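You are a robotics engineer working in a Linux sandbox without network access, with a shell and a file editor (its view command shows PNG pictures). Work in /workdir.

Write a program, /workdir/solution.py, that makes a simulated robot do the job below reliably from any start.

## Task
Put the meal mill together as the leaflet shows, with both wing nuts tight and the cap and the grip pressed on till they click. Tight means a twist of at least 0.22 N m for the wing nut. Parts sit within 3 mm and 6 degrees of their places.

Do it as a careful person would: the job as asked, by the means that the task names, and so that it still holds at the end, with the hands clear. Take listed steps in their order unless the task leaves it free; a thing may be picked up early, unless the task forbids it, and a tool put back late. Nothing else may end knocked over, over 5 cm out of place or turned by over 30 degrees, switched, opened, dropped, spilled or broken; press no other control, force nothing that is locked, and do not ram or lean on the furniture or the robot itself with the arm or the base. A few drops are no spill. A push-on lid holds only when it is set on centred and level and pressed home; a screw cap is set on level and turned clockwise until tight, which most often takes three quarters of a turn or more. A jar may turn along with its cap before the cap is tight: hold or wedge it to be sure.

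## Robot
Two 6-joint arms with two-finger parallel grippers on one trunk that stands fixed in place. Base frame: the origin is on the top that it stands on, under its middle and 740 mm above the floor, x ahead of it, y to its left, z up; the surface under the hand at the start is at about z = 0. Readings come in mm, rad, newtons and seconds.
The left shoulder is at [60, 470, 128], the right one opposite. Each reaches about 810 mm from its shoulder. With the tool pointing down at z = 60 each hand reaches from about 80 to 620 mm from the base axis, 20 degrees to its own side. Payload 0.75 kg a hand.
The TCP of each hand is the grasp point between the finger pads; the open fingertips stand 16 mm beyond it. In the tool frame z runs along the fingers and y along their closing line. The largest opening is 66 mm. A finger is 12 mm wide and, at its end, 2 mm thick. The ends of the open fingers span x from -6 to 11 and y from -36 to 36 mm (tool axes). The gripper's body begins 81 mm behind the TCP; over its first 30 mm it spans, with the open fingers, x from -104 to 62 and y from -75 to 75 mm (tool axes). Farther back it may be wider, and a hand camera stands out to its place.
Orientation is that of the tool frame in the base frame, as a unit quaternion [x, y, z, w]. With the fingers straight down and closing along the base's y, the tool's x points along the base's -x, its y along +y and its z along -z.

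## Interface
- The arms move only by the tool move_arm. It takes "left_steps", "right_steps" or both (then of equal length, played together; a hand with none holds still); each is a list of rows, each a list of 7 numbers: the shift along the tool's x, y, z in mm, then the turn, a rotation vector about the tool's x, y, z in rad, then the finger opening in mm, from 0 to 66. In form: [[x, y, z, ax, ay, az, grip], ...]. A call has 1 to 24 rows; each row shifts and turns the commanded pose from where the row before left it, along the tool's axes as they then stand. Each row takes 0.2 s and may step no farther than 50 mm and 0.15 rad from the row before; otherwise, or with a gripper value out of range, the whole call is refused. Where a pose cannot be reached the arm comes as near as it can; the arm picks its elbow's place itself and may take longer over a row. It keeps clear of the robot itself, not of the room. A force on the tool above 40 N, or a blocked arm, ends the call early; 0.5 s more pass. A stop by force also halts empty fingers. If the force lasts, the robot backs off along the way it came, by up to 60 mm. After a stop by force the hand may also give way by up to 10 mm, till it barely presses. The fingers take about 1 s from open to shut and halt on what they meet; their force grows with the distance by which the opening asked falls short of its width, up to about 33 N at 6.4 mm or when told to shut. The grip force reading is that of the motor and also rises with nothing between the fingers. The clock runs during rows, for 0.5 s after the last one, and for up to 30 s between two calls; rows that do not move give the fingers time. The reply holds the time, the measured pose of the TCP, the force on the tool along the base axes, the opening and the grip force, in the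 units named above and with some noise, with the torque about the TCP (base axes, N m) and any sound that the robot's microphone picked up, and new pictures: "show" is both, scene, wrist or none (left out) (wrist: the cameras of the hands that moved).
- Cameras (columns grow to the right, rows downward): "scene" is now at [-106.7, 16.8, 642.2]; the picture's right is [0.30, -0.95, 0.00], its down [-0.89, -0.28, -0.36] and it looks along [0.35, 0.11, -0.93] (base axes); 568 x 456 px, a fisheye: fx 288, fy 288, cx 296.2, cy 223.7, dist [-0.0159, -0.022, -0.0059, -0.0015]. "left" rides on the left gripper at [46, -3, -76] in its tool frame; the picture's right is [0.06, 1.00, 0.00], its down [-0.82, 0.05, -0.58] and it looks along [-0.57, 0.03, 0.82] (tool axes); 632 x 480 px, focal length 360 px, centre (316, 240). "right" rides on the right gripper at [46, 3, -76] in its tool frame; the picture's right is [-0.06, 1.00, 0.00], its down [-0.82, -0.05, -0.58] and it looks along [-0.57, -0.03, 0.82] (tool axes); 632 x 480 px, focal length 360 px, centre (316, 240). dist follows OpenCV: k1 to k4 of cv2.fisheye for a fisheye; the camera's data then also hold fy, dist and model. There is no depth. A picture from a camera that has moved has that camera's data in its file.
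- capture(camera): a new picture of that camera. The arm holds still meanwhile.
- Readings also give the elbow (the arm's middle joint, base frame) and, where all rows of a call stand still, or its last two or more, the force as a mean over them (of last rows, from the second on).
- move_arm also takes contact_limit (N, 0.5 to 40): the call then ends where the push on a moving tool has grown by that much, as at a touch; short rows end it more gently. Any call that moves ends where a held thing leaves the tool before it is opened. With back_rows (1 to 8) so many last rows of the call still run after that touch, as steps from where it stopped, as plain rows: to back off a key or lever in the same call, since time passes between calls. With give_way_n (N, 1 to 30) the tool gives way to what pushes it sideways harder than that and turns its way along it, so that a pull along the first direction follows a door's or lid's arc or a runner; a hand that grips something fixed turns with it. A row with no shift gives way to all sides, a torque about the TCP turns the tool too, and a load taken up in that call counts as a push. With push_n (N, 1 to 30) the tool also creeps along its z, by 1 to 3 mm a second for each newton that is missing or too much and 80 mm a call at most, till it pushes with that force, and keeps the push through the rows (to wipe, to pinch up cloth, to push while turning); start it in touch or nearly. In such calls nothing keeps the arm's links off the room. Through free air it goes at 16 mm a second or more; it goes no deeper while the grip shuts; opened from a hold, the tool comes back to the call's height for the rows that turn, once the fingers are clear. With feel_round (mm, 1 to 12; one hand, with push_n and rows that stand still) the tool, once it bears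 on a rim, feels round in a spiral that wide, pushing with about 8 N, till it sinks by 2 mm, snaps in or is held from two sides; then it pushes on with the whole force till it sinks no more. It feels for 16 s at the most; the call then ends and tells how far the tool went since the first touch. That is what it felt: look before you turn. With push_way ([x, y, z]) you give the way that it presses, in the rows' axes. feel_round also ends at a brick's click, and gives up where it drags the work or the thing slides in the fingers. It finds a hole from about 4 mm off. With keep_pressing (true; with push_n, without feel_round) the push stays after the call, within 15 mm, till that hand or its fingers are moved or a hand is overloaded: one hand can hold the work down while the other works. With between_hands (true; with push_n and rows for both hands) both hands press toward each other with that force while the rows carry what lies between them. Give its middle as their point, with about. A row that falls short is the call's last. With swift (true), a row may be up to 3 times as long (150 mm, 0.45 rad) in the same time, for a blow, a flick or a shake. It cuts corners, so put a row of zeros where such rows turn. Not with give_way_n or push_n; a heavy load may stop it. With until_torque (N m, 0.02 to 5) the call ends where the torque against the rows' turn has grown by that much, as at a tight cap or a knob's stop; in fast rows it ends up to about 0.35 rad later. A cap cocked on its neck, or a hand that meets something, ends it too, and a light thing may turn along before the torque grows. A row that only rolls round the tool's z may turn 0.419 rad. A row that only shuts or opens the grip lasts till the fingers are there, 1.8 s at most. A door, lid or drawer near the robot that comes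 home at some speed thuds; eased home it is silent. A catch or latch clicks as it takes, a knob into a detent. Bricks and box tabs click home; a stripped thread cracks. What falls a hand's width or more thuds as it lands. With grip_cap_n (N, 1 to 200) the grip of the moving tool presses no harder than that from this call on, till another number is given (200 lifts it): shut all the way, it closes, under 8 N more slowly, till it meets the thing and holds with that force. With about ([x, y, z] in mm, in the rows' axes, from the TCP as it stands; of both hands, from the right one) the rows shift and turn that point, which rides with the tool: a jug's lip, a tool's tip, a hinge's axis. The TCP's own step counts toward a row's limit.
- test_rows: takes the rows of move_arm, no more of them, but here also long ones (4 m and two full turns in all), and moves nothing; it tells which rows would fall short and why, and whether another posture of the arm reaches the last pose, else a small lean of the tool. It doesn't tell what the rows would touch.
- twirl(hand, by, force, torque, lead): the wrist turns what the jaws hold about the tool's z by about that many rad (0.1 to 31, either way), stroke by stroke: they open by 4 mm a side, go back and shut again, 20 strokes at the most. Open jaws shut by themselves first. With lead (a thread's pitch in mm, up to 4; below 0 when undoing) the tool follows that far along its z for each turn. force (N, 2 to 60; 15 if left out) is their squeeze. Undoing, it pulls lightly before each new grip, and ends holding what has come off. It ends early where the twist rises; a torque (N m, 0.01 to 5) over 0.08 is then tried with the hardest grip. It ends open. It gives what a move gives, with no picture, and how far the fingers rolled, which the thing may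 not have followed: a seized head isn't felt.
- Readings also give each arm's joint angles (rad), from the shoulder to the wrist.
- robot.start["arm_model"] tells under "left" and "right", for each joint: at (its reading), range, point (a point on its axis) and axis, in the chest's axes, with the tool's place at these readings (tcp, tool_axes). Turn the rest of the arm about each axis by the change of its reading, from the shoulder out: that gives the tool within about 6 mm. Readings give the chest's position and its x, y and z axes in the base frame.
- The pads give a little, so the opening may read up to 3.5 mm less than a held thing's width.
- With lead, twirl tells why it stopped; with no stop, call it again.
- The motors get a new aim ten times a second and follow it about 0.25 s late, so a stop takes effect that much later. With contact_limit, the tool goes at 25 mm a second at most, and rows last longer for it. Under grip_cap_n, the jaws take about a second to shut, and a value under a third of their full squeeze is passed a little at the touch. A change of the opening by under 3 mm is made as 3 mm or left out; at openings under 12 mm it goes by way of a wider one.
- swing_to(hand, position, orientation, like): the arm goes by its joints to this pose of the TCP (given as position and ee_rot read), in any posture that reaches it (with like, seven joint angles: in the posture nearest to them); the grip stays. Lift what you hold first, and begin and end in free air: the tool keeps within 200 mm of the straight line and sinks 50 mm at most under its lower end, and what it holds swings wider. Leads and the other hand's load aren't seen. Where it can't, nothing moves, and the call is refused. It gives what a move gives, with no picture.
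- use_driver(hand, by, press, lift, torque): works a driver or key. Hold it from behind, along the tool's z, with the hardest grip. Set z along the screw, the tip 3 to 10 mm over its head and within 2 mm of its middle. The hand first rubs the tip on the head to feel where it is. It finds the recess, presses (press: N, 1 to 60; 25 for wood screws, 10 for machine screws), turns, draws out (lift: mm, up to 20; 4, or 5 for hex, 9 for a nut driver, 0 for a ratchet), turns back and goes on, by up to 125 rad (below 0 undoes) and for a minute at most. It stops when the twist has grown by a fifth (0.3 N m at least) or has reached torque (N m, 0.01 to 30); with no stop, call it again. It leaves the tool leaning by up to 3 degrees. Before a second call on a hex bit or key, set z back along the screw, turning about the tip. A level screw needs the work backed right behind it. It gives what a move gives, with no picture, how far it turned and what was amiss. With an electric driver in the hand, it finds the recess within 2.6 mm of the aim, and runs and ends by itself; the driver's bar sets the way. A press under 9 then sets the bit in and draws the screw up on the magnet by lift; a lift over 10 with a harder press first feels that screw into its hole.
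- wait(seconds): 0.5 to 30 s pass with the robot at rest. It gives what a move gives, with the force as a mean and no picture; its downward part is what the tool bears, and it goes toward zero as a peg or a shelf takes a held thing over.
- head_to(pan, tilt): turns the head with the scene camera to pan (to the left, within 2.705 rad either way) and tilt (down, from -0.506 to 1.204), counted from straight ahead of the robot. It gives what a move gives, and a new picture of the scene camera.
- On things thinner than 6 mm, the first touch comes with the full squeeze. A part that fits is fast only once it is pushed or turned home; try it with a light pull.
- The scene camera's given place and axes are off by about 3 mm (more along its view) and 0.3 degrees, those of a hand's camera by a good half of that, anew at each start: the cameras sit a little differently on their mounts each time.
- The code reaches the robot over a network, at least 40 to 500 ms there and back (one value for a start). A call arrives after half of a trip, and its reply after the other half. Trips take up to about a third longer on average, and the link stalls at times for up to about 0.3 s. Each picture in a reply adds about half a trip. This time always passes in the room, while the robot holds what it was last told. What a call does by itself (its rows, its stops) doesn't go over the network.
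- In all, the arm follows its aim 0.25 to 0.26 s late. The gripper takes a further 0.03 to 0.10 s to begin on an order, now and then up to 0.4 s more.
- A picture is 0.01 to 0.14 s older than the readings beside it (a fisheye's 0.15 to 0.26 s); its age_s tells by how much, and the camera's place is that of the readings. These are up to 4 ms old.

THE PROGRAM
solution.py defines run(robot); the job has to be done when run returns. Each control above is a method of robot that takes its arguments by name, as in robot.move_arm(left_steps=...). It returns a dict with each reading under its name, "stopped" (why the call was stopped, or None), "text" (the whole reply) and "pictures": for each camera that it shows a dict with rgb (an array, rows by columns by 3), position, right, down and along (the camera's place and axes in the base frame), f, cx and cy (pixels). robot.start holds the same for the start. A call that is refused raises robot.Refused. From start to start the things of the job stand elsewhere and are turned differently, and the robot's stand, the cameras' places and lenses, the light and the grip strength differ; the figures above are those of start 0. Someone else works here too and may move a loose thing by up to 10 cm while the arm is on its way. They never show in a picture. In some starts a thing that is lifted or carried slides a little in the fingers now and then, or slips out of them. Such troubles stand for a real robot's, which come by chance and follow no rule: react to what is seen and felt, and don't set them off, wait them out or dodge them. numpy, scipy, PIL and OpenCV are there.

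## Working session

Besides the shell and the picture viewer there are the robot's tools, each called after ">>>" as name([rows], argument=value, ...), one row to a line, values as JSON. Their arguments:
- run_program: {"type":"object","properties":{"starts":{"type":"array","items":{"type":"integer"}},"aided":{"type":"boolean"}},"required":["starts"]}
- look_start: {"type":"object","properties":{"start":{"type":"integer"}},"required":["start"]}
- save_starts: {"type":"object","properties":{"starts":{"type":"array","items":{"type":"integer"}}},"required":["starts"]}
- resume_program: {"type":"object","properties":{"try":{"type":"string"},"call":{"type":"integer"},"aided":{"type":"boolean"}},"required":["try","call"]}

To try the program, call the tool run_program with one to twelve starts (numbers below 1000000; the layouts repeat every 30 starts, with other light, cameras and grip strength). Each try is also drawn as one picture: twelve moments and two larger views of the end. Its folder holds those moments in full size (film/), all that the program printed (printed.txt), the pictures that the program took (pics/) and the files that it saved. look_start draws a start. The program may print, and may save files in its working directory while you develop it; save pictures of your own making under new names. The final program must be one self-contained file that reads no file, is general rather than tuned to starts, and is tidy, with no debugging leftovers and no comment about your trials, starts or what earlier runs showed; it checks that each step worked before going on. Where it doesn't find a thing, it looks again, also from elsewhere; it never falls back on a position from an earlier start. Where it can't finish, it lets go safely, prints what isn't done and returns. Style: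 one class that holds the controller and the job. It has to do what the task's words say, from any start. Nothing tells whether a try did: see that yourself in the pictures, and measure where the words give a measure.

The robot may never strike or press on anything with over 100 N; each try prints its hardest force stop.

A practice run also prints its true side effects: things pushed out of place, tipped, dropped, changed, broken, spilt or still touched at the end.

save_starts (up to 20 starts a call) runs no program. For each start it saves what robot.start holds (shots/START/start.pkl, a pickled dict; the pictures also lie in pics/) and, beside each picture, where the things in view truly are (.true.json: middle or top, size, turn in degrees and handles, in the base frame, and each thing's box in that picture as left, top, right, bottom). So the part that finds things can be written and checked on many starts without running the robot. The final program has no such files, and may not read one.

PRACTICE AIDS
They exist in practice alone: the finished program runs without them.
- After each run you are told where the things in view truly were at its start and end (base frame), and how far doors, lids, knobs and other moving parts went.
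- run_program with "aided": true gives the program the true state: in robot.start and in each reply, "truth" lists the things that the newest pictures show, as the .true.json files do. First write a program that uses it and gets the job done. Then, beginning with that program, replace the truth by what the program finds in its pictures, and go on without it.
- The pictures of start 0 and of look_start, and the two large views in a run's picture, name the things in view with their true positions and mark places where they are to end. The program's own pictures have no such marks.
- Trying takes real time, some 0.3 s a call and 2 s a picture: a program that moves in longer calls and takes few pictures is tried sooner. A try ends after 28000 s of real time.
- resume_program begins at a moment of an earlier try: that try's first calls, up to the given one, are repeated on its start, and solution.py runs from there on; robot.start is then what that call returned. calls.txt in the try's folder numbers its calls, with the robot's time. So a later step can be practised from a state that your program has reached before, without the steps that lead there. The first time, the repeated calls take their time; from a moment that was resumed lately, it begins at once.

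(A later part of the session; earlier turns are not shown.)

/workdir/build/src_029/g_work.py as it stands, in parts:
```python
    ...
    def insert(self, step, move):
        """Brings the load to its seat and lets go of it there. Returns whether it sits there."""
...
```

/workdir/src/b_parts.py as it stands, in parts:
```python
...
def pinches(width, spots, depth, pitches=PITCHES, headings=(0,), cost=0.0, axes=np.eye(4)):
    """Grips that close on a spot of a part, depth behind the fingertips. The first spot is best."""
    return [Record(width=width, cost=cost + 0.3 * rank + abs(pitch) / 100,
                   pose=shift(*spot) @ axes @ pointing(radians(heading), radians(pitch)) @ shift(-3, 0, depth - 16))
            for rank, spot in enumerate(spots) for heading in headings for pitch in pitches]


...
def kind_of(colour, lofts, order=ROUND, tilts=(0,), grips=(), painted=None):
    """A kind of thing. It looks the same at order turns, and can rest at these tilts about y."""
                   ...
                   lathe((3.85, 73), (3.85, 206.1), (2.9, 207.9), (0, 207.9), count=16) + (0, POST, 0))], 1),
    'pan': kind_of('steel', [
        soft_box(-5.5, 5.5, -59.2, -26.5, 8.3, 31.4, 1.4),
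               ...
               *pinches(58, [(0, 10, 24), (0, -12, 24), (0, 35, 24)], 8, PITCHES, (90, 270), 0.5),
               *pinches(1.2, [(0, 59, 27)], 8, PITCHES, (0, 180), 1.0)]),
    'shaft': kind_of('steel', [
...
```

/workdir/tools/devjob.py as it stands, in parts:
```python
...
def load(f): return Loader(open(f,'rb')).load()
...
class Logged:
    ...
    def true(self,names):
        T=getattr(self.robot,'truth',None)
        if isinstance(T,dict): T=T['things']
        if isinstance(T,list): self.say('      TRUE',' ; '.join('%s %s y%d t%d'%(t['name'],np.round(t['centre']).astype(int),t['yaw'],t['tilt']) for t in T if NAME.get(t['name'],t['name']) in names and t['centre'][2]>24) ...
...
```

```bash
cd /workdir && cat src/c_see.py
```

```text
# -------------------------------------------------------------------------- pictures


def camera_pose(picture):
    pose = shift(*picture['position'])
    pose[:3, :3] = Rotation.from_matrix(np.c_[picture['right'], picture['down'], picture['along']]).as_matrix()
    return pose


def project(view, points):
    """The pixels of points that are given in the camera's frame."""
    if view.dist is None:
        return points[..., :2] / points[..., 2:] * view.focal + view.centre
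    angle = np.arctan2(norm(points[..., :2], axis=-1, keepdims=True), points[..., 2:])
    radius = angle * np.polyval([*view.dist[::-1], 1], angle**2)
    return unit(points[..., :2]) * radius * view.focal + view.centre


def pixels_of(view, points):
    return project(view, placed(inv(view.pose), points))


def ground(view, pixels, z=0.0):
    """Where the rays through some pixels meet the level z."""
    flat = (np.asarray(pixels, float) - view.centre) / view.focal
    if view.dist is not None:
        angle = radius = norm(flat, axis=-1, keepdims=True)
        for _ in range(8):
            angle = np.minimum(radius / np.polyval([*view.dist[::-1], 1], angle**2), 1.5)
        flat = unit(flat) * np.tan(angle)
    rays = np.concatenate([flat, np.ones_like(flat[..., :1])], -1) @ view.pose[:3, :3].T
    return view.pose[:3, 3] + rays * (z - view.pose[2, 3]) / np.minimum(rays[..., 2:], -1e-6)


def in_picture(view, pixels, border=4):
    size = np.array(view.image.shape[1::-1])
    return ((pixels >= border) & (pixels < size - border - 1)).all(-1)


def facing(mesh, pose):
    """The triangles that face the camera, of a mesh posed in the camera's frame."""
    triangles = placed(pose, mesh.corners)[mesh.triangles]
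    a, b, c = triangles.transpose(1, 0, 2)
    return triangles[((np.cross(b - a, c - a) * a).sum(1) < 0) & (triangles[..., 2].min(1) > 1)]


def hidden(points, triangles):
    """Which points lie behind any of the triangles, both in the camera's frame."""
    out = np.zeros(len(points), bool)
    if not len(points):
        return out
    spots, flat = points[:, :2] / points[:, 2:], triangles[..., :2] / triangles[..., 2:]
    near = ((flat.max(1) > spots.min(0)) & (flat.min(1) < spots.max(0))).all(1)
    flat, depths = flat[near], triangles[near, :, 2]
    low, high, x, y = flat.min(1), flat.max(1), spots[:, :1], spots[:, 1:]
    i, j = np.nonzero((x > low[:, 0]) & (x < high[:, 0]) & (y > low[:, 1]) & (y < high[:, 1]))
    d = flat[j] - spots[i, None]
    share = d[:, [1, 2, 0], 0] * d[:, [2, 0, 1], 1] - d[:, [1, 2, 0], 1] * d[:, [2, 0, 1], 0]
    share /= share.sum(1, keepdims=True) - 1e-18
    depth = 1 / ((share / depths[j]).sum(1) + 1e-12)
    out[i[(share.min(1) >= 0) & (depth < points[i, 2] - 0.7)]] = True
    return out


def outline(view, mesh, pose, screens=(), spacing=3.0):
    """Points along the edges that a camera sees of a mesh, with their pixels and normals."""
    seen = inv(view.pose) @ pose
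    starts, ends = placed(seen, mesh.corners)[mesh.edges.T]
    front = (mesh.normals @ seen[:3, :3].T * starts[:, None]).sum(2) < 0
    shown = (front[:, 0] != front[:, 1]) | (mesh.sharp & front.all(1))
    edge = np.nonzero(shown & (starts[:, 2] > 5) & (ends[:, 2] > 5))[0]
    lengths = norm(project(view, starts[edge]) - project(view, ends[edge]), axis=1).clip(1e-6, 900)
    marks = np.arange(spacing / 2, lengths.sum(), spacing)
    which = np.searchsorted(lengths.cumsum(), marks)
    edge, share = edge[which], 1 - (lengths.cumsum()[which] - marks) / lengths[which]
    points = starts[edge] + (ends - starts)[edge] * share[:, None]
    bare = ~hidden(points, facing(mesh, seen))
    keep = np.nonzero(bare & in_picture(view, project(view, points)))[0]
    if screens:
        keep = keep[~hidden(points[keep], np.concatenate(screens))]
    edge, share, points = edge[keep], share[keep], points[keep]
    pixels = project(view, points)
    along = unit(project(view, points + 0.1 * unit(ends - starts)[edge]) - pixels)
    return Record(points=placed(inv(seen), points), pixels=pixels, edge=edge, share=share,
                  outward=unit(mesh.normals[edge].sum(1)), normals=along[:, ::-1] * (-1, 1), shown=len(keep) / max(1, bare.sum()))


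def find_edges(view, line, reach):
    """For each point of an outline the likeliest edge across it, and that edge's weight."""
    steps = np.arange(-reach - 1, reach + 1.01, 0.5)
    across = line.pixels[:, None] + steps[:, None] * line.normals[:, None]
    along = (line.normals[:, ::-1] * (1, -1))[:, None]
    colours = sum(cv2.remap(view.image, (across + k * along).astype(np.float32), None, cv2.INTER_LINEAR,
                            borderMode=cv2.BORDER_REPLICATE) for k in (-1.5, 0, 1.5)) / 3
    slope = 100 * norm(colours[:, 2:] - colours[:, :-2], axis=2) / (colours[:, 1:-1].mean(2) + 40)
    before, here, after, steps = slope[:, :-2], slope[:, 1:-1], slope[:, 2:], steps[2:-2]
    merit = (here >= before) * (here > after) * np.sqrt(here) * np.exp(-0.5 * (steps / (0.6 * reach)) ** 2)
    best = np.arange(len(merit)), merit.argmax(1)
    curve = np.minimum(before[best] - 2 * here[best] + after[best], -1e-6)
    offset = np.clip(steps[best[1]] + 0.25 * (before[best] - after[best]) / curve, -reach, reach)
    weight = np.clip((here[best] - 2.5) / 8, 0, 1) * (merit[best] > 0)
    return line.pixels + offset[:, None] * line.normals, weight


def loose(item, sigma, pivot=None, anchor=None):
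    """Lets refine move a thing or a view away from anchor: sigma holds for the axes of the frame pivot."""
    pivot = shift(*item.pose[:3, 3]) if pivot is None else pivot
    rest = inv(pivot) @ (item.pose if anchor is None else anchor)
    return Record(item=item, pivot=pivot, rest=rest, step=step_of(inv(pivot) @ item.pose @ inv(rest)),
                  sigma=np.maximum(sigma, 1e-6))


def refine(views, things, freedoms, reaches=(6, 4, 3, 2, 2), screens=(), focus=None, search=0):
    """Moves the loose things and views till the things' outlines lie on the pictures' edges.

    Edges near the point focus count most. With search, each outline is first sought as a
    whole within so many pixels. Each thing is left with its count of outline points and
    the share of them that fit.
    """
    prior = np.concatenate([free.sigma for free in freedoms]) ** -2.0
    for whole, reach in [(True, search)] * (search > 0) + [(False, reach) for reach in reaches]:
        matches = []
        for view in views:
            faces = [(t, facing(t.kind.mesh, inv(view.pose) @ t.pose)) for t in (*things, *screens)]
            for thing in things:
                covers = [f for t, f in faces if t is not thing]
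                line = outline(view, thing.kind.mesh, thing.pose, [*view.screens, *covers],
                               max(3.0, 1.4 * scale_at(view, thing.pose[:3, 3])))
                if whole:
                    offset, score = best_shift(view, thing.kind, thing.pose, reach, covers)
                    matches.append((view, thing, line, line.pixels + offset, np.full(len(line.pixels), score)))
                elif len(line.points):
                    matches.append((view, thing, line, *find_edges(view, line, reach)))
        scale = max(0.5, reach / 4)
        for _ in range(3):
            for thing in things:
                thing.count = thing.hits = 0
            normal, pull = np.diag(prior), prior * np.concatenate([free.step for free in freedoms])
            for view, thing, line, goal, weight in matches:
                world = placed(thing.pose, line.points)
                miss = ((pixels_of(view, world + np.r_[np.zeros((1, 3)), 0.01 * np.eye(3)][:, None]) - goal)
                        * line.normals).sum(2)
                miss, slope = miss[0], (miss[1:] - miss[0]).T / 0.01
                jacobian = np.zeros((len(miss), len(freedoms), 6))
                for i, free in enumerate(freedoms):
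                    if free.item is thing or free.item is view:
                        push = slope @ free.pivot[:3, :3] * (1 if free.item is thing else -1)
                        lever = placed(inv(free.pivot), world) - free.step[:3]
                        jacobian[:, i] = np.c_[push, np.cross(lever, push)]
                jacobian = jacobian.reshape(len(miss), len(prior))
                trust = weight / (1 + (miss / scale) ** 2) ** 2 / (3 * scale**2)
                if focus is not None:
                    trust /= 1 + (norm(world - focus, axis=1) / 60) ** 2
                # Blur makes a thing look a little thicker or thinner, which tells nothing of its place.
                swell = (slope * (line.outward @ thing.pose[:3, :3].T)).sum(1)
                weighted = trust[:, None] * (jacobian - np.outer(swell, (trust * swell) @ jacobian)
                                             / (trust @ swell**2 + 0.12**-2))
                normal += weighted.T @ jacobian
                pull += weighted.T @ miss
                thing.count += len(miss)
                thing.hits += weight[abs(miss) < 0.9].sum()
            for free, change in zip(freedoms, np.linalg.solve(normal, pull).reshape(-1, 6)):
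                free.step = free.step - change
                free.item.pose = free.pivot @ nudge(free.step) @ free.rest
    for thing in things:
        thing.fit = thing.hits / max(thing.count, 20)


WAYS_IN = (((6, 4, 3, 2), 0), ((20, 14, 10, 7, 5, 3, 2), 0), ((7, 5, 3, 2), 22))


def improve(views, thing, sigma, pivot, hops, screens=()):
    """Refits a thing from each of some hops away, to get it off edges that are not its own.

    A hop is a step in the frame pivot, or an angle about the thing's own axis.
    """
    first, best = thing.pose, Record(merit=-np.inf)
    for number, hop in enumerate([None] * len(WAYS_IN) + hops):
        if hop is None:
            thing.pose = first
        else:
            thing.pose = pivot @ nudge(hop) @ inv(pivot) @ best.pose if np.ndim(hop) else best.pose @ rz(hop)
        reaches, search = WAYS_IN[number] if hop is None else ((9, 5, 3, 2), 0)
        refine(views, [thing], [loose(thing, sigma, pivot, first)], reaches, screens, search=search)
        count = count if number else thing.count
        moved = placed(thing.pose, thing.kind.mesh.corners) - placed(first, thing.kind.mesh.corners)
        merit = 2 * thing.hits / (thing.count + count + 20) - 0.002 * norm(moved, axis=1).mean()
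        if merit > best.merit + 0.01:
            best = Record(merit=merit, pose=thing.pose, fit=thing.fit)
    thing.pose, thing.fit = best.pose, best.fit


def hops_for(kind, *steps):
    """Hops both ways along (axis, size) steps, and turns for a kind that is not round."""
    turns = [] if kind.order == ROUND else np.array([13, 8, 4]) / max(kind.radius, 30)
    return [sign * hop for hop in (*(np.eye(6)[axis] * size for axis, size in steps), *turns) for sign in (1, -1)]


def edge_map(image):
    """For each pixel the direction of its edge, as a vector of twice the angle."""
    gx, gy = (cv2.Sobel(image, cv2.CV_32F, *way) / 8 for way in ((1, 0), (0, 1)))
    xx, xy, yy = (gx * gx).sum(2), (gx * gy).sum(2), (gy * gy).sum(2)
    strength = np.clip((100 * np.sqrt(xx + yy) / (image.mean(2) + 40) - 2.5) / 10, 0, 1)
    weight = strength / (np.hypot(xx - yy, 2 * xy) + 1e-6)
    return cv2.GaussianBlur(np.dstack([(xx - yy) * weight, 2 * xy * weight]), (0, 0), 0.8)


def silhouette(view, triangles):
    """The mask that some triangles, in the camera's frame, cover in the picture."""
    mask = np.zeros(view.image.shape[:2], np.uint8)
    for corners in np.round(project(view, triangles).clip(-2000, 2000) * 16).astype(np.int32):
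        cv2.fillConvexPoly(mask, corners, 1, shift=4)
    return mask


def best_shift(view, kind, pose, reach, covers=()):
    """The shift in pixels at which a thing at this pose matches the picture best, and how well.

    The match counts the edges and, for a kind that has a colour, how that fills it.
    """
    line = outline(view, kind.mesh, pose, [*view.screens, *covers], spacing=2.0)
    if len(line.pixels) < 12:
        return np.zeros(2), 0.0
    spots = np.round(line.pixels).astype(int)
    low, size = spots.min(0) - 4, np.ptp(spots, axis=0) + 9
    nx, ny = line.normals.T
    pattern = np.zeros((size[1], size[0], 3), np.float32)
    np.add.at(pattern, tuple((spots - low).T[::-1]), np.c_[nx * nx - ny * ny, 2 * nx * ny, 0 * nx] / len(nx))

    def window(layer, grow):
        return cv2.warpAffine(layer, np.c_[np.eye(2), grow - low], tuple(map(int, size + 2 * grow)))

    layers = np.dstack([window(view.edges, reach), window(view.colours.get(kind.colour, view.clear), reach)])
    if kind.colour:
        mask, clear = window(silhouette(view, facing(kind.paint, inv(view.pose) @ pose)), 0), window(view.clear, 0)
        inside = cv2.erode(mask, np.ones((3, 3))) * clear
        around = (cv2.dilate(mask, np.ones((7, 7))) - mask) * clear
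        pattern[..., 2] = inside / (inside.sum() + 1) - around / (around.sum() + 1)
        pattern *= np.float32([0.62, 0.62, 0.38])
    scores = cv2.matchTemplate(layers, pattern, cv2.TM_CCORR)
    y, x = np.unravel_index(scores.argmax(), scores.shape)
    return np.array([x - reach, y - reach], float), max(0.0, scores[y, x]) * min(1.0, line.shown / 0.6) ** 0.5


def above(values, limit, softness=0.08):
    return np.clip((values - limit) / softness + 0.5, 0, 1)


def colour_maps(image, clear, table):
    """How well each pixel matches each of the things' colours, judged against the table's."""
    colour = (image + 3) / (table + 3)
    value = colour.max(2)
    coarse = cv2.resize(np.where(clear > 0, value, 1), None, fx=0.1, fy=0.1, interpolation=cv2.INTER_AREA)
    value /= cv2.resize(percentile_filter(coarse, 70, 21).clip(0.6, 1.5), value.shape[::-1])
    green, blue = colour[..., 1] / colour[..., 0], colour[..., 2] / colour[..., 1]
    grey = above(green + 0.35 * (0.38 - value).clip(0), 0.87) * above(blue, 0.82)
    warm = above(green, 0.56) * above(0.9, green)
    maps = {'dark': grey * above(0.58, value, 0.25), 'steel': grey * above(0.86, value, 0.2),
            'gold': above(green, 0.56) * above(0.6, blue, 0.14), 'red': above(0.56, green),
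            'wood': warm * above(blue, 0.54) * above(0.84, blue) * above(value, 0.58, 0.2),
            'brown': warm * above(blue, 0.66) * above(0.8, value, 0.2)}
    return {name: (match * clear).astype(np.float32) for name, match in maps.items()}


def scale_at(view, point):
    """Pixels per mm."""
    return view.focal / norm(point - view.pose[:3, 3])


def middle_of(thing):
    return placed(thing.pose, thing.kind.middle)


def match(views, kind, pose, reach=0):
    """How well a thing at this pose suits the views, from 0 to about 1."""
    return np.mean([best_shift(view, kind, pose, reach)[1] for view in views])


def agreement(view, mesh, pose):
    """How much of a mesh's outline at this pose the picture bears out, less how much it does not."""
    line = outline(view, mesh, pose, view.screens, 2.0)
    (nx, ny), (x, y) = line.normals.T, np.round(line.pixels).astype(int).T
    return ((view.edges[y, x] * np.c_[nx * nx - ny * ny, 2 * nx * ny]).sum(1).clip(-0.1, 0.35) - 0.03).sum()


def best_turn(views, thing):
    """Turns a thing about its own axis to where its lugs, ears or corners suit the views best."""
    kind = thing.kind
    poses = thing.pose @ rz(np.arange(0, 2 * pi / kind.order, min(0.1, 2.0 / kind.radius)))
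    thing.pose = max(poses, key=lambda pose: sum(agreement(view, kind.mesh, pose) for view in views))


def locate(views, thing, starts, reach, sigma, level=True, keep=2, slack=0.0):
    """Tries a thing near each of the start poses and leaves it where it suits the views best.

    From a start it may shift by reach mm: on its level, or else across the first view.
    The other views may be out by about slack mm; they are returned as they then stand.
    """
    view, kind, trials = views[0], thing.kind, []
    for pose in starts:
        middle = placed(pose, kind.middle)
        scale = scale_at(view, middle)
        offset, score = best_shift(view, kind, pose, int(reach * scale))
        moved = (ground(view, pixels_of(view, middle) + offset, middle[2]) - middle if level
                 else view.pose[:3, :2] @ offset / scale)
        trials.append((score, shift(*moved) @ pose))
    results, axes = [], []
    for _, pose in sorted(trials, key=lambda trial: -trial[0]):
        alike = [axis @ pose[:3, 2] for axis in axes if abs(axis[2] - pose[2, 2]) < 0.5]
        if sum(same > 0 for same in alike) >= keep or len(alike) > keep:
            continue
        thing.pose, seen = pose, [view, *(Record(**vars(other)) for other in views[1:])]
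        axes.append(pose[:3, 2])
        eased = [loose(other, (slack, slack, slack, 0, 0, 0)) for other in seen[1:] if slack]
        refine(seen, [thing], [loose(thing, sigma, shift(*middle_of(thing))), *eased], (6, 4, 3, 2),
               search=int(4 * slack * scale))
        strain = sum(norm(free.step) ** 2 for free in eased) / (30 * slack**2 + 1e-9)
        results.append((np.sqrt(match(seen, kind, thing.pose) * thing.fit) / (1 + strain), thing.fit, thing.pose, seen))
    thing.score, thing.fit, thing.pose, seen = max(results, key=lambda result: result[0])
    return seen


def resting_poses(kind, x, y, z=0.0, step=20, rests=None):
    """The ways that a thing can rest with its middle over a spot, in turns of step degrees."""
    poses = []
    for rest in rests or kind.rests:
        span = 360 // kind.order if abs(rest[2, 2]) > 0.9 else 360
        poses += [shift(x, y, z) @ rz(radians(yaw)) @ rest for yaw in range(0, span, step)]
    return poses


def leaning_poses(thing, rises=(6, 12, 20)):
    """A thing's pose, and those in which it leans on something with one side."""
    middle, corners, poses = shift(*middle_of(thing)), thing.kind.mesh.corners, [thing.pose]
    for rise, heading in product(rises, radians(np.arange(0, 360, 45))):
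        pose = middle @ rz(heading) @ ry(rise / (2 * thing.kind.radius)) @ rz(-heading) @ inv(middle) @ thing.pose
        poses.append(shift(z=placed(thing.pose, corners)[:, 2].min() - placed(pose, corners)[:, 2].min()) @ pose)
    return poses


CELL = 3.0


def sample(view, layer, points):
    """The values of a layer of the picture at a grid of points; 0 outside of it."""
    seen = placed(inv(view.pose), points)
    return cv2.remap(layer, project(view, seen).astype(np.float32), None, cv2.INTER_LINEAR) * (seen[..., 2] > 1)


def cover(view, thing, level=-1.0):
    """Where a thing, or what it has above a level, shows in a picture, with a small margin."""
    triangles = facing(thing.kind.mesh, inv(view.pose) @ thing.pose)
    triangles = triangles[placed(view.pose, triangles)[..., 2].max(1) > level]
    return cv2.dilate(silhouette(view, triangles), np.ones((7, 7))) > 0


def explain(view, thing):
    """Takes a known thing's edges and its colour out of a picture."""
    view.edges[cover(view, thing, 10)] = 0
    whole = cover(view, thing)
    for colour in ('dark', 'steel') if thing.kind.colour in ('dark', 'steel') else (thing.kind.colour,):
        view.colours[colour][whole] = 0


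def colour_vote(views, colour, points):
    """For a grid of points, the share of the views that show a colour there."""
    total, weights = 0.0, 0.1
    for view in views:
        rays = view.pose[:3, 3] - points
        weight = (unit(rays)[..., 2] - 0.4).clip(0, 1) * (400 / norm(rays, axis=-1)) ** 2
        total = total + weight * sample(view, view.colours[colour] * view.open, points)
        weights = weights + weight * sample(view, view.open, points)
    return (total / weights).astype(np.float32)


def footprint(kind, pose):
    """A pattern of cells around a thing's middle: what it covers from above, less a band around that."""
    half = int(kind.radius / CELL) + 4
    mask = np.zeros((2 * half + 1,) * 2, np.uint8)
    corners = (placed(pose, kind.mesh.corners) - placed(pose, kind.middle))[:, 1::-1] / CELL + half
    for triangle in np.round(corners * 16).astype(np.int32)[kind.mesh.triangles]:
        cv2.fillConvexPoly(mask, triangle, 1, shift=4)
    band = cv2.dilate(mask, np.ones((7, 7))) - cv2.dilate(mask, np.ones((3, 3)))
    return (mask / mask.sum() - 0.7 * band / band.sum()).astype(np.float32)


def likely_spots(kind, votes, cells, count):
    """The points at which a kind's footprint, as it could rest, suits any of the votes best."""
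    best = np.max([cv2.filter2D(vote, -1, footprint(kind, pose), borderType=cv2.BORDER_CONSTANT)
                   for pose in resting_poses(kind, 0, 0, step=15) for vote in votes], axis=0)
    found = []
    while len(found) < count and best.max() > 0.12:
        at = np.unravel_index(best.argmax(), best.shape)
        found.append(np.append(cells[at], placed(kind.rests[0], kind.middle)[2]))
        best[norm(cells - cells[at], axis=-1) < 12 + kind.radius / 2] = 0
    return found
```

```bash
cd /workdir && cat tools/devjob.py && cat tools/find_test.py && cat tools/lg.sh && cat tools/show.py
```

```text
from dev import *
import io
NAME={'meal pan':'pan','mill shaft':'shaft','feed worm':'worm','crank grip':'grip','shaft cap':'cap'}
def truth_things(start):
    seen={}
    for c in ('scene','left','right'):
        for t in json.load(open(f'/workdir/shots/{start%30}/pics/000_{c}.true.json'))['things']: seen[(t['name'],tuple(t['centre']))]=t
    return list(seen.values())
def truth_pose(t):
    n=NAME.get(t['name'],t['name']);K=KINDS[n];c=np.array(t['centre'])
    yaw=radians(t['yaw'])+(pi/2 if n in('bridge','hopper') else 0)
    if t['tilt']<20: R=rz(yaw)
    elif t['tilt']>160: R=rz(yaw)@ry(pi)
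    else: R=rz(yaw)@rx(radians(90 if n!='grip' else 87))@rz(-pi/2)
    return n,shift(*c)@R@shift(*-K.middle)
def new(n,T): return Record(name=n,kind=KINDS[n],pose=T,seated=False)
def keep_outs(M): return [new('leaflet',M),new('tin',M@shift(268,-490))]
def from_truth(L):
    out=[]
    for t in L:
        if t['name'] in('peg board','shaft block','bridge rest'): continue
        n,T=truth_pose(t);out.append(new(n,T))
        if n=='shaft': out.append(new('block',T@shift(30,0,-6)@rz(pi/2)))
        if n=='bridge': out.append(new('rest',T@shift(0,0,-12)))
    return out
def start_no(): return int(os.getcwd().split('start')[-1].split('_')[0])
class Saver(pickle.Pickler):
    def persistent_id(self,o):
        if isinstance(o,Record):
            for n,k in KINDS.items():
                if k is o: return n
class Loader(pickle.Unpickler):
    def persistent_load(self,n): return KINDS[n]
def save(o,f):
    with open(f,'wb') as h: Saver(h).dump(o)
def load(f): return Loader(open(f,'rb')).load()
class Spy:
    "counts and logs the calls"
    def __init__(self,robot,job): self.r=robot;self.start=robot.start;self.Refused=robot.Refused;self.job=job;self.n=0;self.log=[];self.spent=0
    def __getattr__(self,name):
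        f=getattr(self.r,name)
        def call(**k):
            t=time.time();r=f(**k);self.spent+=time.time()-t;self.n+=1;self.last=r
            if r.get('truth'): self.truth=r['truth']
            if name not in('capture','test_rows'):
                self.log.append(dict(n=self.n,name=name,args=k,reply={a:b for a,b in r.items() if a not in('pictures','truth')},aim={h:a.aim for h,a in self.job.arms.items()},lag={h:a.lag for h,a in self.job.arms.items()},way={h:a.way for h,a in self.job.arms.items()}))
                extra=[l for l in r['text'].split('\n') if any(w in l.lower() for w in('click','thud','sound','felt','feel','crack','as far as','twist','slid'))]
                if r['stopped'] or extra: self.job.say('   [%d %s] %s %s'%(self.n,name,r['stopped'],' | '.join(extra)[:400]))
            return r
        return call
class Logged:
    "keeps every view, with the things as they were believed, for later study"
    tag=''
    def setup(self):
        self.robot=Spy(self.robot,self);self.views=[];self.t0=time.time();self.out=open('log.txt','w')
    def say(self,*a): print(*a,file=self.out,flush=True)
    def look(self,camera):
        v=super().look(camera);r=self.robot.last
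        v.rgb=r['pictures'][camera]['rgb'];v.tag=self.tag;v.truth=r.get('truth');v.n=self.robot.n;v.pose0=v.pose;v.table=self.table_colour[camera]
        v.before=[(t.name,t.pose,t.seated) for t in self.things];self.pending=getattr(self,'pending',[])+[v]
        return v
    def flush(self,keep=False):
        os.makedirs('v',exist_ok=True)
        for v in getattr(self,'pending',[]):
            d={k:x for k,x in vars(v).items() if k not in('image','edges','clear','colours','rgb','open')};d['after']=[(t.name,t.pose,t.seated) for t in self.things]
            d['png']=cv2.imencode('.png',v.rgb)[1];pickle.dump(d,open('v/%04d.pkl'%v.n,'wb'))
        self.pending=[]
    def report(self,what,thing,ref):
        e=step_of(inv(ref)@thing.pose);e[:3]=ref[:3,:3]@e[:3];e[3:]=np.degrees(ref[:3,:3]@e[3:])
        V=[v.n for v in getattr(self,'pending',[])];self.flush()
        self.say('  %4d %-22s d=%s r=%s fit %.2f sc %.2f open %s %s'%(self.robot.n,what,e[:3].round(1),e[3:].round(1),getattr(thing,'fit',0),getattr(thing,'score',0),[round(a.opening,1) for a in self.arms.values()],V or ''))
    def true(self,names):
        T=getattr(self.robot,'truth',None)
        if isinstance(T,dict): T=T['things']
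        if isinstance(T,list): self.say('      TRUE',' ; '.join('%s %s y%d t%d'%(t['name'],np.round(t['centre']).astype(int),t['yaw'],t['tilt']) for t in T if NAME.get(t['name'],t['name']) in names and t['centre'][2]>24))
    def survey(self,views):
        V=super().survey(views)
        if not hasattr(self,'views_n'): self.views_n=[v.n for v in V];self.view_poses=[v.pose for v in V];self.say('misfit',len(self.misfit),np.sqrt((self.misfit**2).mean(0)),'views',len(V))
        self.flush();return V
    def check_truth(self):
        import find_test;self.found=[];bad,sc,ex=find_test.check(self,'start%d'%start_no());self.say('FOUND bad',bad,'missing',self.missing())
    def search(self,name,everywhere):
        self.say('  SEARCH',name,everywhere);super().search(name,everywhere);self.flush();self.say('   got',[(t.name,middle_of(t).round(),round(float(t.score),2)) for t in self.all_named(name) if not t.seated],'missing',self.missing())
    def misplaced(self):
        r=super().misplaced();self.say('  misplaced',[t.name for t in r]);return r
    def peek(self,hand,thing):
        if self.robot.start.get('truth'): self.look(OTHER[hand]);self.true((thing.name,))
    def sight(self,hand,*a,**k):
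        V=super().sight(hand,*a,**k);T=self.turning_parts()
        self.say('      views',[(round(float(np.degrees(np.arctan2(*v.pose[1::-1,2])))),round(float(np.degrees(np.arcsin(-v.pose[2,2]))))) for v in V],'shaft lean %s yaw %.0f'%(np.degrees(T[0].pose[:2,2]).round(1),np.degrees(np.arctan2(*T[0].pose[1::-1,0]))%90) if T else '','trim',step_of(self.arms[hand].trim)[:3].round(1));return V
    def confirm(self,thing,*a):
        r=super().confirm(thing,*a);self.true((thing.name,'crank'));return r
    def insert(self,step,move):
        r=super().insert(step,move);self.true((step.name,'shaft'));return r
    def inspect(self,thing):
        b=thing.pose;n=thing.name;r=super().inspect(thing);self.report('inspect %s%s'%(n,'' if r else ' NO '+thing.name),thing,b);return r
    def plan(self,thing,step=None,without=()):
        t=time.time();m=super().plan(thing,step,without)
        if len(without): return m
        self.say('  plan',thing.name,'NONE' if m is None else '%s pitch %d final %s moves %d drop %.0f to %s'%(m.hand,round(np.degrees(np.arctan2(-m.grip.pose[2,0],-m.grip.pose[2,2]))),m.final,m.moves,m.drop,m.goal[:3,3].round()),'%.1fs'%(time.time()-t));return m
    def travel(self,hand,goal,*a,**k):
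        r=super().travel(hand,goal,*a,**k)
        if not r: self.say('  travel failed',hand,np.round(goal,2))
        return r
    def checkpoint(self,name):
        self.flush();d={k:v for k,v in vars(self).items() if k not in('robot','views','out','pending','reply','t0','found')}
        save(dict(state=d,n=self.robot.n),f'ck_{name}.pkl');pickle.dump(self.robot.log,open('calls.pkl','wb'))
        self.say('CHECKPOINT',name,'call',self.robot.n,'real %.0f (robot %.0f) clock %.0f'%(time.time()-self.t0,self.robot.spent,self.reply['clock']))
    def restore(self,f):
        D=load(f);self.floor=0.0;vars(self).update(D['state']);self.robot.n=D['n'];self.reply=self.robot.start
def load_view(run,n):
    if not os.path.isdir(run): run=glob.glob(f'/workdir/runs/{run}*')[0]
    v=Record(**pickle.load(open(f'{run}/v/{n:04d}.pkl','rb')));v.rgb=cv2.imdecode(v.png,1)
    v.image=cv2.GaussianBlur(v.rgb.astype(np.float32),(0,0),0.7);v.clear=np.ones(v.image.shape[:2],np.float32)
    for s in v.screens: v.clear*=1-silhouette(v,s)
    v.edges=edge_map(v.image)*v.clear[...,None];v.colours=colour_maps(v.image,v.clear,v.table);return v
from devjob import *
ALL=['block','board']+[s.name for s in STAGES]
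def setup(d):
    a=Assembler.__new__(Assembler);vars(a).update(load(d+'/ck_0.pkl')['state'])
    V=[load_view(d,n) for n in a.views_n]
    for v,p in zip(V,a.view_poses): v.pose=p
    a.things=[t for t in a.things if t.name in('mill','leaflet','tin')];a.misses=[];return a,V
def check(a,d):
    T=truth_things(int(d.split('start')[-1]));F={'peg board':'board','shaft block':'block','bridge rest':'rest',**NAME};bad=[];sc=[];used=[]
    for t in T:
        n=F.get(t['name'],t['name']);c=[x for x in a.things if x.name==n]
        if not c: bad.append(n+' MISSING');continue
        x=min(c,key=lambda x:norm(middle_of(x)-t['centre']));e=norm(middle_of(x)-t['centre']);tilt=np.degrees(np.arccos(np.clip(x.pose[2,2],-1,1)));used.append(x);x.score=getattr(x,'score',0);sc.append('%s %.2f'%(n[:4],x.score))
        if e>7 or abs(tilt-t['tilt'])>25: bad.append('%s off %.0f tilt %.0f/%d sc %.2f'%(n,e,tilt,t['tilt'],x.score))
    return bad,sc,['%s %s %.2f'%(x.name,middle_of(x).round(),getattr(x,'score',0)) for x in a.things[3:] if not any(x is u for u in used)]
if __name__=='__main__':
    for d in [d for p in sys.argv[1:] for d in sorted(glob.glob('/workdir/runs/%s*'%p))]:
        a,V=setup(d);t=time.time();a.find(V,ALL);bad,sc,ex=check(a,d);print(d[-11:],'%.0fs'%(time.time()-t),'BAD',bad,'EXTRA',ex)
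        if os.environ.get('V'): print('   ',' '.join(s for s in sc if float(s[-4:])<0.45))
#!/bin/bash
# lg.sh run from-pattern max-lines
d=/workdir/runs/$1; [ -d $d ] || d=$(ls -d /workdir/runs/${1:-*}* | tail -1)
sed -E 's/ +/ /g; s/\[ /[/g; s/ \]/]/g; s/-0\. /0 /g; s/\. / /g; s/\.\]/]/g; s/ open \[[^]]*\]//; s/ fit 0.00 sc 0.00//; s/ sc [0-9.]+//' $d/log.txt | sed -n "/${2:-.}/,\$p" | awk '/travel failed|as far as/{n++; if(n>4) next} {print}' | cut -c1-${W:-150} | head -n ${3:-70}; tail -n 6 $d/printed.txt | cut -c1-200
"show.py run scale crop name n n n ... : overlays of the believed poses"
from devjob import *
run,s,crop,name=sys.argv[1],float(sys.argv[2]),int(sys.argv[3]),sys.argv[4];ims=[];lab=[]
for a in sys.argv[5:]:
    v=load_view(run,int(a.rstrip('bn')));L=v.before if a.endswith('b') else v.after
    if a.endswith('b'): v.pose=v.pose0
    T=[Record(name=n,kind=KINDS[n],pose=p) for n,p,_ in L if hasattr(KINDS[n],'mesh')]
    c=[t for t in T if t.name==name]
    c.sort(key=lambda t:norm(placed(inv(v.pose),middle_of(t))[:2]));T=c+[t for t in T if t.name!=name]
    at=placed(c[0].pose,(0,0,0) if name=='shaft' and a.endswith('x') else c[0].kind.middle) if c else None
    ims.append(draw(v,T,s,crop or None,at=at,dots=not a.endswith('n')));lab.append(f'{a} {v.camera} {v.tag}')
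mont(ims,'/workdir/view/a.png',min(len(ims),max(1,1900//ims[0].shape[1])),1,lab)
```

```bash
cd /workdir && export OMP_NUM_THREADS=1 OPENBLAS_NUM_THREADS=1 && python - <<'E'
import sys
sys.path.insert(0,'tools'); from ed import *
print(open('tools/ed.py').read())
E
grep -n "'pan'" build/src_029/b_parts.py; sed -n "/'pan': kind_of/,/'shaft': kind/p" build/src_029/b_parts.py; ls runs
```

```text
def sub(f,a,b):
    f='/workdir/src/'+f+'.py' if '.' not in f else '/workdir/'+f
    s=open(f).read();assert s.count(a)>=1,(f,a);open(f,'w').write(s.replace(a,b,1))
def cut(f,a,b,new=''):
    "replace from the start of a up to the start of b"
    f='/workdir/src/'+f+'.py' if '.' not in f else '/workdir/'+f
    s=open(f).read();i=s.index(a);j=s.index(b,i) if b else len(s);open(f,'w').write(s[:i]+new+s[j:])

64:    'pan': kind_of('dark', [
    'pan': kind_of('dark', [
        soft_box(-6, 6, -60, -24, 10, 32, 1.4),
        capped(tray_ring(0, 0), tray_ring(0, 34), tray_ring(1.2, 34), tray_ring(1.2, 1.2))], 1,
        grips=[*pinches(12, [(0, -43, 22), (0, -48, 22)], 10, (0, -8, 8, -15, 15, -20, 20, -25, 25, -35, 35, 45), (90, 270)),
               *pinches(58, [(0, 10, 24), (0, -12, 24), (0, 35, 24)], 8, PITCHES, (90, 270), 0.5),
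               *pinches(1.2, [(0, 59.4, 27)], 8, PITCHES, (0, 180), 1.0)],
        painted=1),
    'shaft': kind_of('steel', [
003_start2
004_start2
005_start2
006_start2
007_start2
008_start12
008_start2
008_start7
009_start2
010_start2
011_start20
011_start5
012_start20
012_start5
013_start0
014_start0
015_start0
016_start0
017_start0
018_start2
019_start2
020_start0
021_start0
022_start0
023_start0
024_start0
025_start1
025_start15
025_start3
025_start7
026_start0
027_start0
028_start0
028_start1
028_start2
029_start0
029_start1
029_start13
029_start2
029_start4
029_start7
030_start0
030_start12
030_start18
030_start28
030_start4
030_start9
```

```bash
cd /workdir && export OMP_NUM_THREADS=1 OPENBLAS_NUM_THREADS=1 && python - <<'E'
import sys
sys.path.insert(0,'tools'); from ed import *
sub('b_parts',"'pan': kind_of('steel', [","'pan': kind_of('dark', [")
sub('b_parts',"""*pinches(1.2, [(0, 59, 27)], 8, PITCHES, (0, 180), 1.0)]),""","""*pinches(1.2, [(0, 59, 27)], 8, PITCHES, (0, 180), 1.0)], painted=1),""")
E
(V=1 python tools/find_test.py 030 025 > /tmp/f1.txt 2>&1 &) ; V=1 python tools/find_test.py 029 028 > /tmp/f2.txt 2>&1; sleep 20; cat /tmp/f1.txt /tmp/f2.txt
```

```text
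/029_start0 25s BAD [] EXTRA ['board [243. 328.  10.] 0.67', 'block [124.  75.  13.] 0.64', 'rest [ 548. -208.    6.] 0.00']
    hopp 0.43
/029_start1 28s BAD ['bush off 7 tilt 0/0 sc 0.50', 'crank off 10 tilt 0/0 sc 0.42'] EXTRA ['block [281. 240.  13.] 0.67', 'rest [ 487. -112.    6.] 0.00', 'spacer [355. 535.  10.] 0.79']
    shaf 0.41 cran 0.42
029_start13 37s BAD ['crank off 7 tilt 0/0 sc 0.40', 'wing nut off 9 tilt 90/90 sc 0.66'] EXTRA ['block [272. 250.  13.] 0.76', 'board [261. 401.  10.] 0.66', 'rest [ 523. -164.    6.] 0.00']
    shaf 0.34 cran 0.40
/029_start2 20s BAD [] EXTRA ['board [255. 299.  10.] 0.68', 'block [155.  68.  13.] 0.65', 'rest [ 461. -251.    6.] 0.00']
    shaf 0.44
/029_start4 23s BAD ['spacer off 8 tilt 90/90 sc 0.34'] EXTRA ['block [269. 159.  13.] 0.69', 'board [242. 301.  10.] 0.69', 'rest [ 368. -260.    6.] 0.00']
    hopp 0.43 spac 0.34
/029_start7 27s BAD [] EXTRA ['block [255. 152.  13.] 0.70', 'board [259. 302.  10.] 0.63', 'rest [ 453. -246.    6.] 0.00']
    hopp 0.37 cran 0.44
/028_start0 26s BAD [] EXTRA ['board [244. 328.  10.] 0.64', 'block [122.  76.  13.] 0.61', 'rest [ 548. -211.    6.] 0.00']
    shaf 0.40
/028_start1 24s BAD ['spacer off 7 tilt 0/0 sc 0.59', 'crank off 9 tilt 0/0 sc 0.41'] EXTRA ['block [281. 239.  13.] 0.68', 'rest [ 487. -114.    6.] 0.00', 'spacer [356. 534.  10.] 0.76']
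    shaf 0.42 cran 0.41
/028_start2 34s BAD [] EXTRA ['board [255. 300.  10.] 0.68', 'block [155.  68.  13.] 0.66', 'rest [ 460. -252.    6.] 0.00']
    shaf 0.39
```

```bash
cd /workdir && sleep 25; cat /tmp/f1.txt; python - <<'E'
import json,glob
for f in sorted(glob.glob('/workdir/shots/1/pics/*.true.json')):
    for t in json.load(open(f))['things']: print(f[-20:],t['name'],t['centre'],t['tilt'])
E
```

```text
/030_start0 30s BAD [] EXTRA ['board [244. 328.  10.] 0.67', 'block [125.  75.  13.] 0.64', 'rest [ 548. -208.    6.] 0.00']
    shaf 0.41
030_start12 28s BAD ['pan off 16 tilt 0/0 sc 0.37'] EXTRA ['block [276. 149.  13.] 0.71', 'board [138. 293.  10.] 0.69', 'rest [ 428. -289.    6.] 0.00']
    pan 0.37 ring 0.44 hopp 0.43
030_start18 25s BAD ['ring burr off 7 tilt 0/0 sc 0.43', 'bridge off 7 tilt 0/0 sc 0.81'] EXTRA ['block [162. 240.  13.] 0.76', 'board [255. 385.  10.] 0.63', 'rest [574. -20.   6.] 0.00']
    ring 0.43 spac 0.40 cran 0.41
030_start28 20s BAD [] EXTRA ['block [272. 170.  13.] 0.71', 'board [196. 331.  10.] 0.66', 'rest [ 578. -206.    6.] 0.00']
    cran 0.42
/030_start4 22s BAD [] EXTRA ['block [268. 158.  13.] 0.69', 'board [242. 299.  10.] 0.67', 'rest [ 369. -260.    6.] 0.00']
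    shaf 0.43 ring 0.43 hopp 0.43 spac 0.32
/030_start9 20s BAD [] EXTRA ['block [272. 170.  13.] 0.69', 'board [132. 262.  10.] 0.68', 'rest [ 521. -221.    6.] 0.00']
    ring 0.42
/025_start1 28s BAD ['pan off 9 tilt 0/0 sc 0.35', 'crank off 9 tilt 0/0 sc 0.41'] EXTRA ['block [281. 240.  13.] 0.68', 'rest [ 486. -113.    6.] 0.00', 'spacer [356. 534.  10.] 0.78']
    pan 0.35 shaf 0.41 cran 0.41
025_start15 36s BAD ['pan off 31 tilt 0/0 sc 0.32'] EXTRA ['board [253. 398.  10.] 0.61', 'cap [518.  99.  10.] 0.85', 'rest [455. -76.   6.] 0.00']
    pan 0.32 shaf 0.37 ring 0.39
/025_start3 32s BAD ['pan off 30 tilt 0/0 sc 0.35', 'spacer off 396 tilt 0/0 sc 0.49', 'cap off 553 tilt 0/0 sc 0.88'] EXTRA ['block [140. 122.  13.] 0.73', 'board [259. 302.  10.] 0.69', 'rest [ 416. -319.    6.] 0.00', 'spacer [499. -51.  10.] 0.55']
    pan 0.35 ring 0.42 hopp 0.41
/025_start7 39s BAD ['shaft off 8 tilt 2/0 sc 0.32'] EXTRA ['block [254. 152.  13.] 0.69', 'board [258. 302.  10.] 0.67', 'rest [ 452. -244.    6.] 0.00']
    shaf 0.32 hopp 0.39 cran 0.43
s/000_left.true.json meal pan [342.0, -71.0, 17.0] 0
s/000_left.true.json mill shaft [283.0, 270.0, 104.0] 0
s/000_left.true.json cone burr [222.0, -114.0, 17.0] 0
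s/000_left.true.json ring burr [179.0, -284.0, 14.0] 0
s/000_left.true.json feed worm [82.0, -4.0, 16.0] 0
s/000_left.true.json hopper [395.0, 290.0, 33.0] 0
s/000_left.true.json spacer [170.0, 330.0, 10.0] 0
s/000_left.true.json bridge [486.0, -116.0, 17.0] 0
s/000_left.true.json bush [229.0, 495.0, 11.0] 0
s/000_left.true.json setting ring [267.0, -203.0, 7.0] 0
s/000_left.true.json crank [517.0, 127.0, 23.0] 0
s/000_left.true.json wing nut [425.0, 453.0, 8.0] 90
s/000_left.true.json wing nut [203.0, 157.0, 8.0] 90
s/000_left.true.json crank grip [245.0, 544.0, 15.0] 87
s/000_left.true.json shaft cap [183.0, 83.0, 10.0] 0
s/000_left.true.json peg board [255.0, 400.0, 10.0] 0
/000_right.true.json meal pan [342.0, -71.0, 17.0] 0
/000_right.true.json mill shaft [283.0, 270.0, 104.0] 0
/000_right.true.json cone burr [222.0, -114.0, 17.0] 0
/000_right.true.json ring burr [179.0, -284.0, 14.0] 0
/000_right.true.json feed worm [82.0, -4.0, 16.0] 0
/000_right.true.json hopper [395.0, 290.0, 33.0] 0
/000_right.true.json spacer [170.0, 330.0, 10.0] 0
/000_right.true.json bridge [486.0, -116.0, 17.0] 0
/000_right.true.json bush [229.0, 495.0, 11.0] 0
/000_right.true.json setting ring [267.0, -203.0, 7.0] 0
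/000_right.true.json crank [517.0, 127.0, 23.0] 0
/000_right.true.json wing nut [425.0, 453.0, 8.0] 90
/000_right.true.json wing nut [203.0, 157.0, 8.0] 90
/000_right.true.json crank grip [245.0, 544.0, 15.0] 87
/000_right.true.json shaft cap [183.0, 83.0, 10.0] 0
/000_right.true.json peg board [255.0, 400.0, 10.0] 0
/000_scene.true.json meal pan [342.0, -71.0, 17.0] 0
/000_scene.true.json mill shaft [283.0, 270.0, 104.0] 0
/000_scene.true.json cone burr [222.0, -114.0, 17.0] 0
/000_scene.true.json ring burr [179.0, -284.0, 14.0] 0
/000_scene.true.json feed worm [82.0, -4.0, 16.0] 0
/000_scene.true.json hopper [395.0, 290.0, 33.0] 0
/000_scene.true.json spacer [170.0, 330.0, 10.0] 0
/000_scene.true.json bridge [486.0, -116.0, 17.0] 0
/000_scene.true.json bush [229.0, 495.0, 11.0] 0
/000_scene.true.json setting ring [267.0, -203.0, 7.0] 0
/000_scene.true.json crank [517.0, 127.0, 23.0] 0
/000_scene.true.json wing nut [425.0, 453.0, 8.0] 90
/000_scene.true.json wing nut [203.0, 157.0, 8.0] 90
/000_scene.true.json crank grip [245.0, 544.0, 15.0] 87
/000_scene.true.json shaft cap [183.0, 83.0, 10.0] 0
/000_scene.true.json peg board [255.0, 400.0, 10.0] 0
```

```bash
cd /workdir && export OMP_NUM_THREADS=1 OPENBLAS_NUM_THREADS=1 && cat tools/leads.py tools/fshow.py tools/insp_test.py
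```

```text
from find_test import *
d=glob.glob('/workdir/runs/'+sys.argv[1]+'*')[0];a,V=setup(d);w=a.weigh;want=sys.argv[2:]
def weigh(views,name,middle):
    r=w(views,name,middle)
    if name in want: print(name,middle.round(),'->',middle_of(r.thing).round() if r.score else '',round(r.thing.pose[2,2],1) if r.score else '','%.2f'%r.score,[round(float(best_shift(v,r.thing.kind,r.thing.pose,3)[1]),2) for v in r.views] if r.score else '',[v.n for v in r.views] if r.score else '')
    return r
a.weigh=weigh;a.find(V,ALL);print([(t.name,middle_of(t).round(),round(t.score,2)) for t in a.things if t.name in want]);print([(t['name'],t['centre'],t['tilt']) for t in truth_things(int(d.split('start')[-1])) if NAME.get(t['name'],t['name']) in want])
"fshow.py run x y : the survey views that show a spot best, with what was found"
from find_test import *
d='/workdir/runs/'+sys.argv[1];p=np.array([float(sys.argv[2]),float(sys.argv[3]),10.]);a,V=setup(d);a.find(V,ALL)
print(check(a,d)[::2]);print([(t.name,middle_of(t).round(),round(t.score,2),round(np.degrees(np.arctan2(*t.pose[1::-1,0])))) for t in a.things if t.name in('board','block','bridge','spacer')])
V=[v for v in V if a.shown(v,v.pose,p[None],30)[0][0]];V.sort(key=lambda v:-scale_at(v,p)*unit(v.pose[:3,3]-p)[2])
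T=[t for t in a.things if t.name not in('leaflet','tin')]
ims=[draw(v,T,2.5,460,at=p,dots=k) for k in (True,False) for v in V[:4]];mont(ims,'/workdir/view/a.png',4,1,[str(v.n) for v in V[:4]]*2)
from devjob import *
import devjob,dev
only=os.environ.get('ONLY')
for d in [d for p in sys.argv[1:] for d in sorted(glob.glob('/workdir/runs/%s*'%p))]:
    a=Assembler.__new__(Assembler);vars(a).update(load(d+'/ck_0.pkl')['state']);B=pickle.load(open(d+'/book.pkl','rb'));t0=time.time();out=[]
    for n,P,m,N in B:
        if only and n not in only.split(','): continue
        V=[load_view(d,k) for k in N];K=KINDS[n]
        if os.environ.get('REV'): V=V[::-1]
        rivals=[o for o in KINDS if o!=n and KINDS[o].grips and KINDS[o].colour==K.colour and 0.6<KINDS[o].radius/K.radius<1.6 and K.radius<45]
        b=a.recognise(V,[n],m);rs=[(o,a.recognise(V,[o],m).score) for o in rivals]
        e=norm(middle_of(b)-placed(P,K.middle));ax=np.degrees(np.arccos(np.clip(b.pose[:3,2]@P[:3,2],-1,1)))
        R=inv(P)@b.pose;yaw=0 if K.order==ROUND or abs(P[2,2])<0.9 else (np.degrees(np.arctan2(R[1,0],R[0,0]))+180/K.order)%(360/K.order)-180/K.order
        r=max(rs,key=lambda x:x[1],default=('',0))
        flag='!!' if e>6 or min(ax,180-ax)>8 or abs(yaw)>6 or r[1]>b.score-0.05 or b.score<0.45 else ''
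        out.append('%s%s %.2f/%.2f e%.0f%s%s%s'%(flag,n[:5],b.score,b.fit,e,' ax%.0f'%ax if ax>4 else '',' yaw%.0f'%yaw if abs(yaw)>2.5 else '',' (%s %.2f)'%(r[0][:4],r[1]) if r[1]>b.score-0.2 else ''))
    print(d[-11:],'%.0fs'%(time.time()-t0),' | '.join(out))
```

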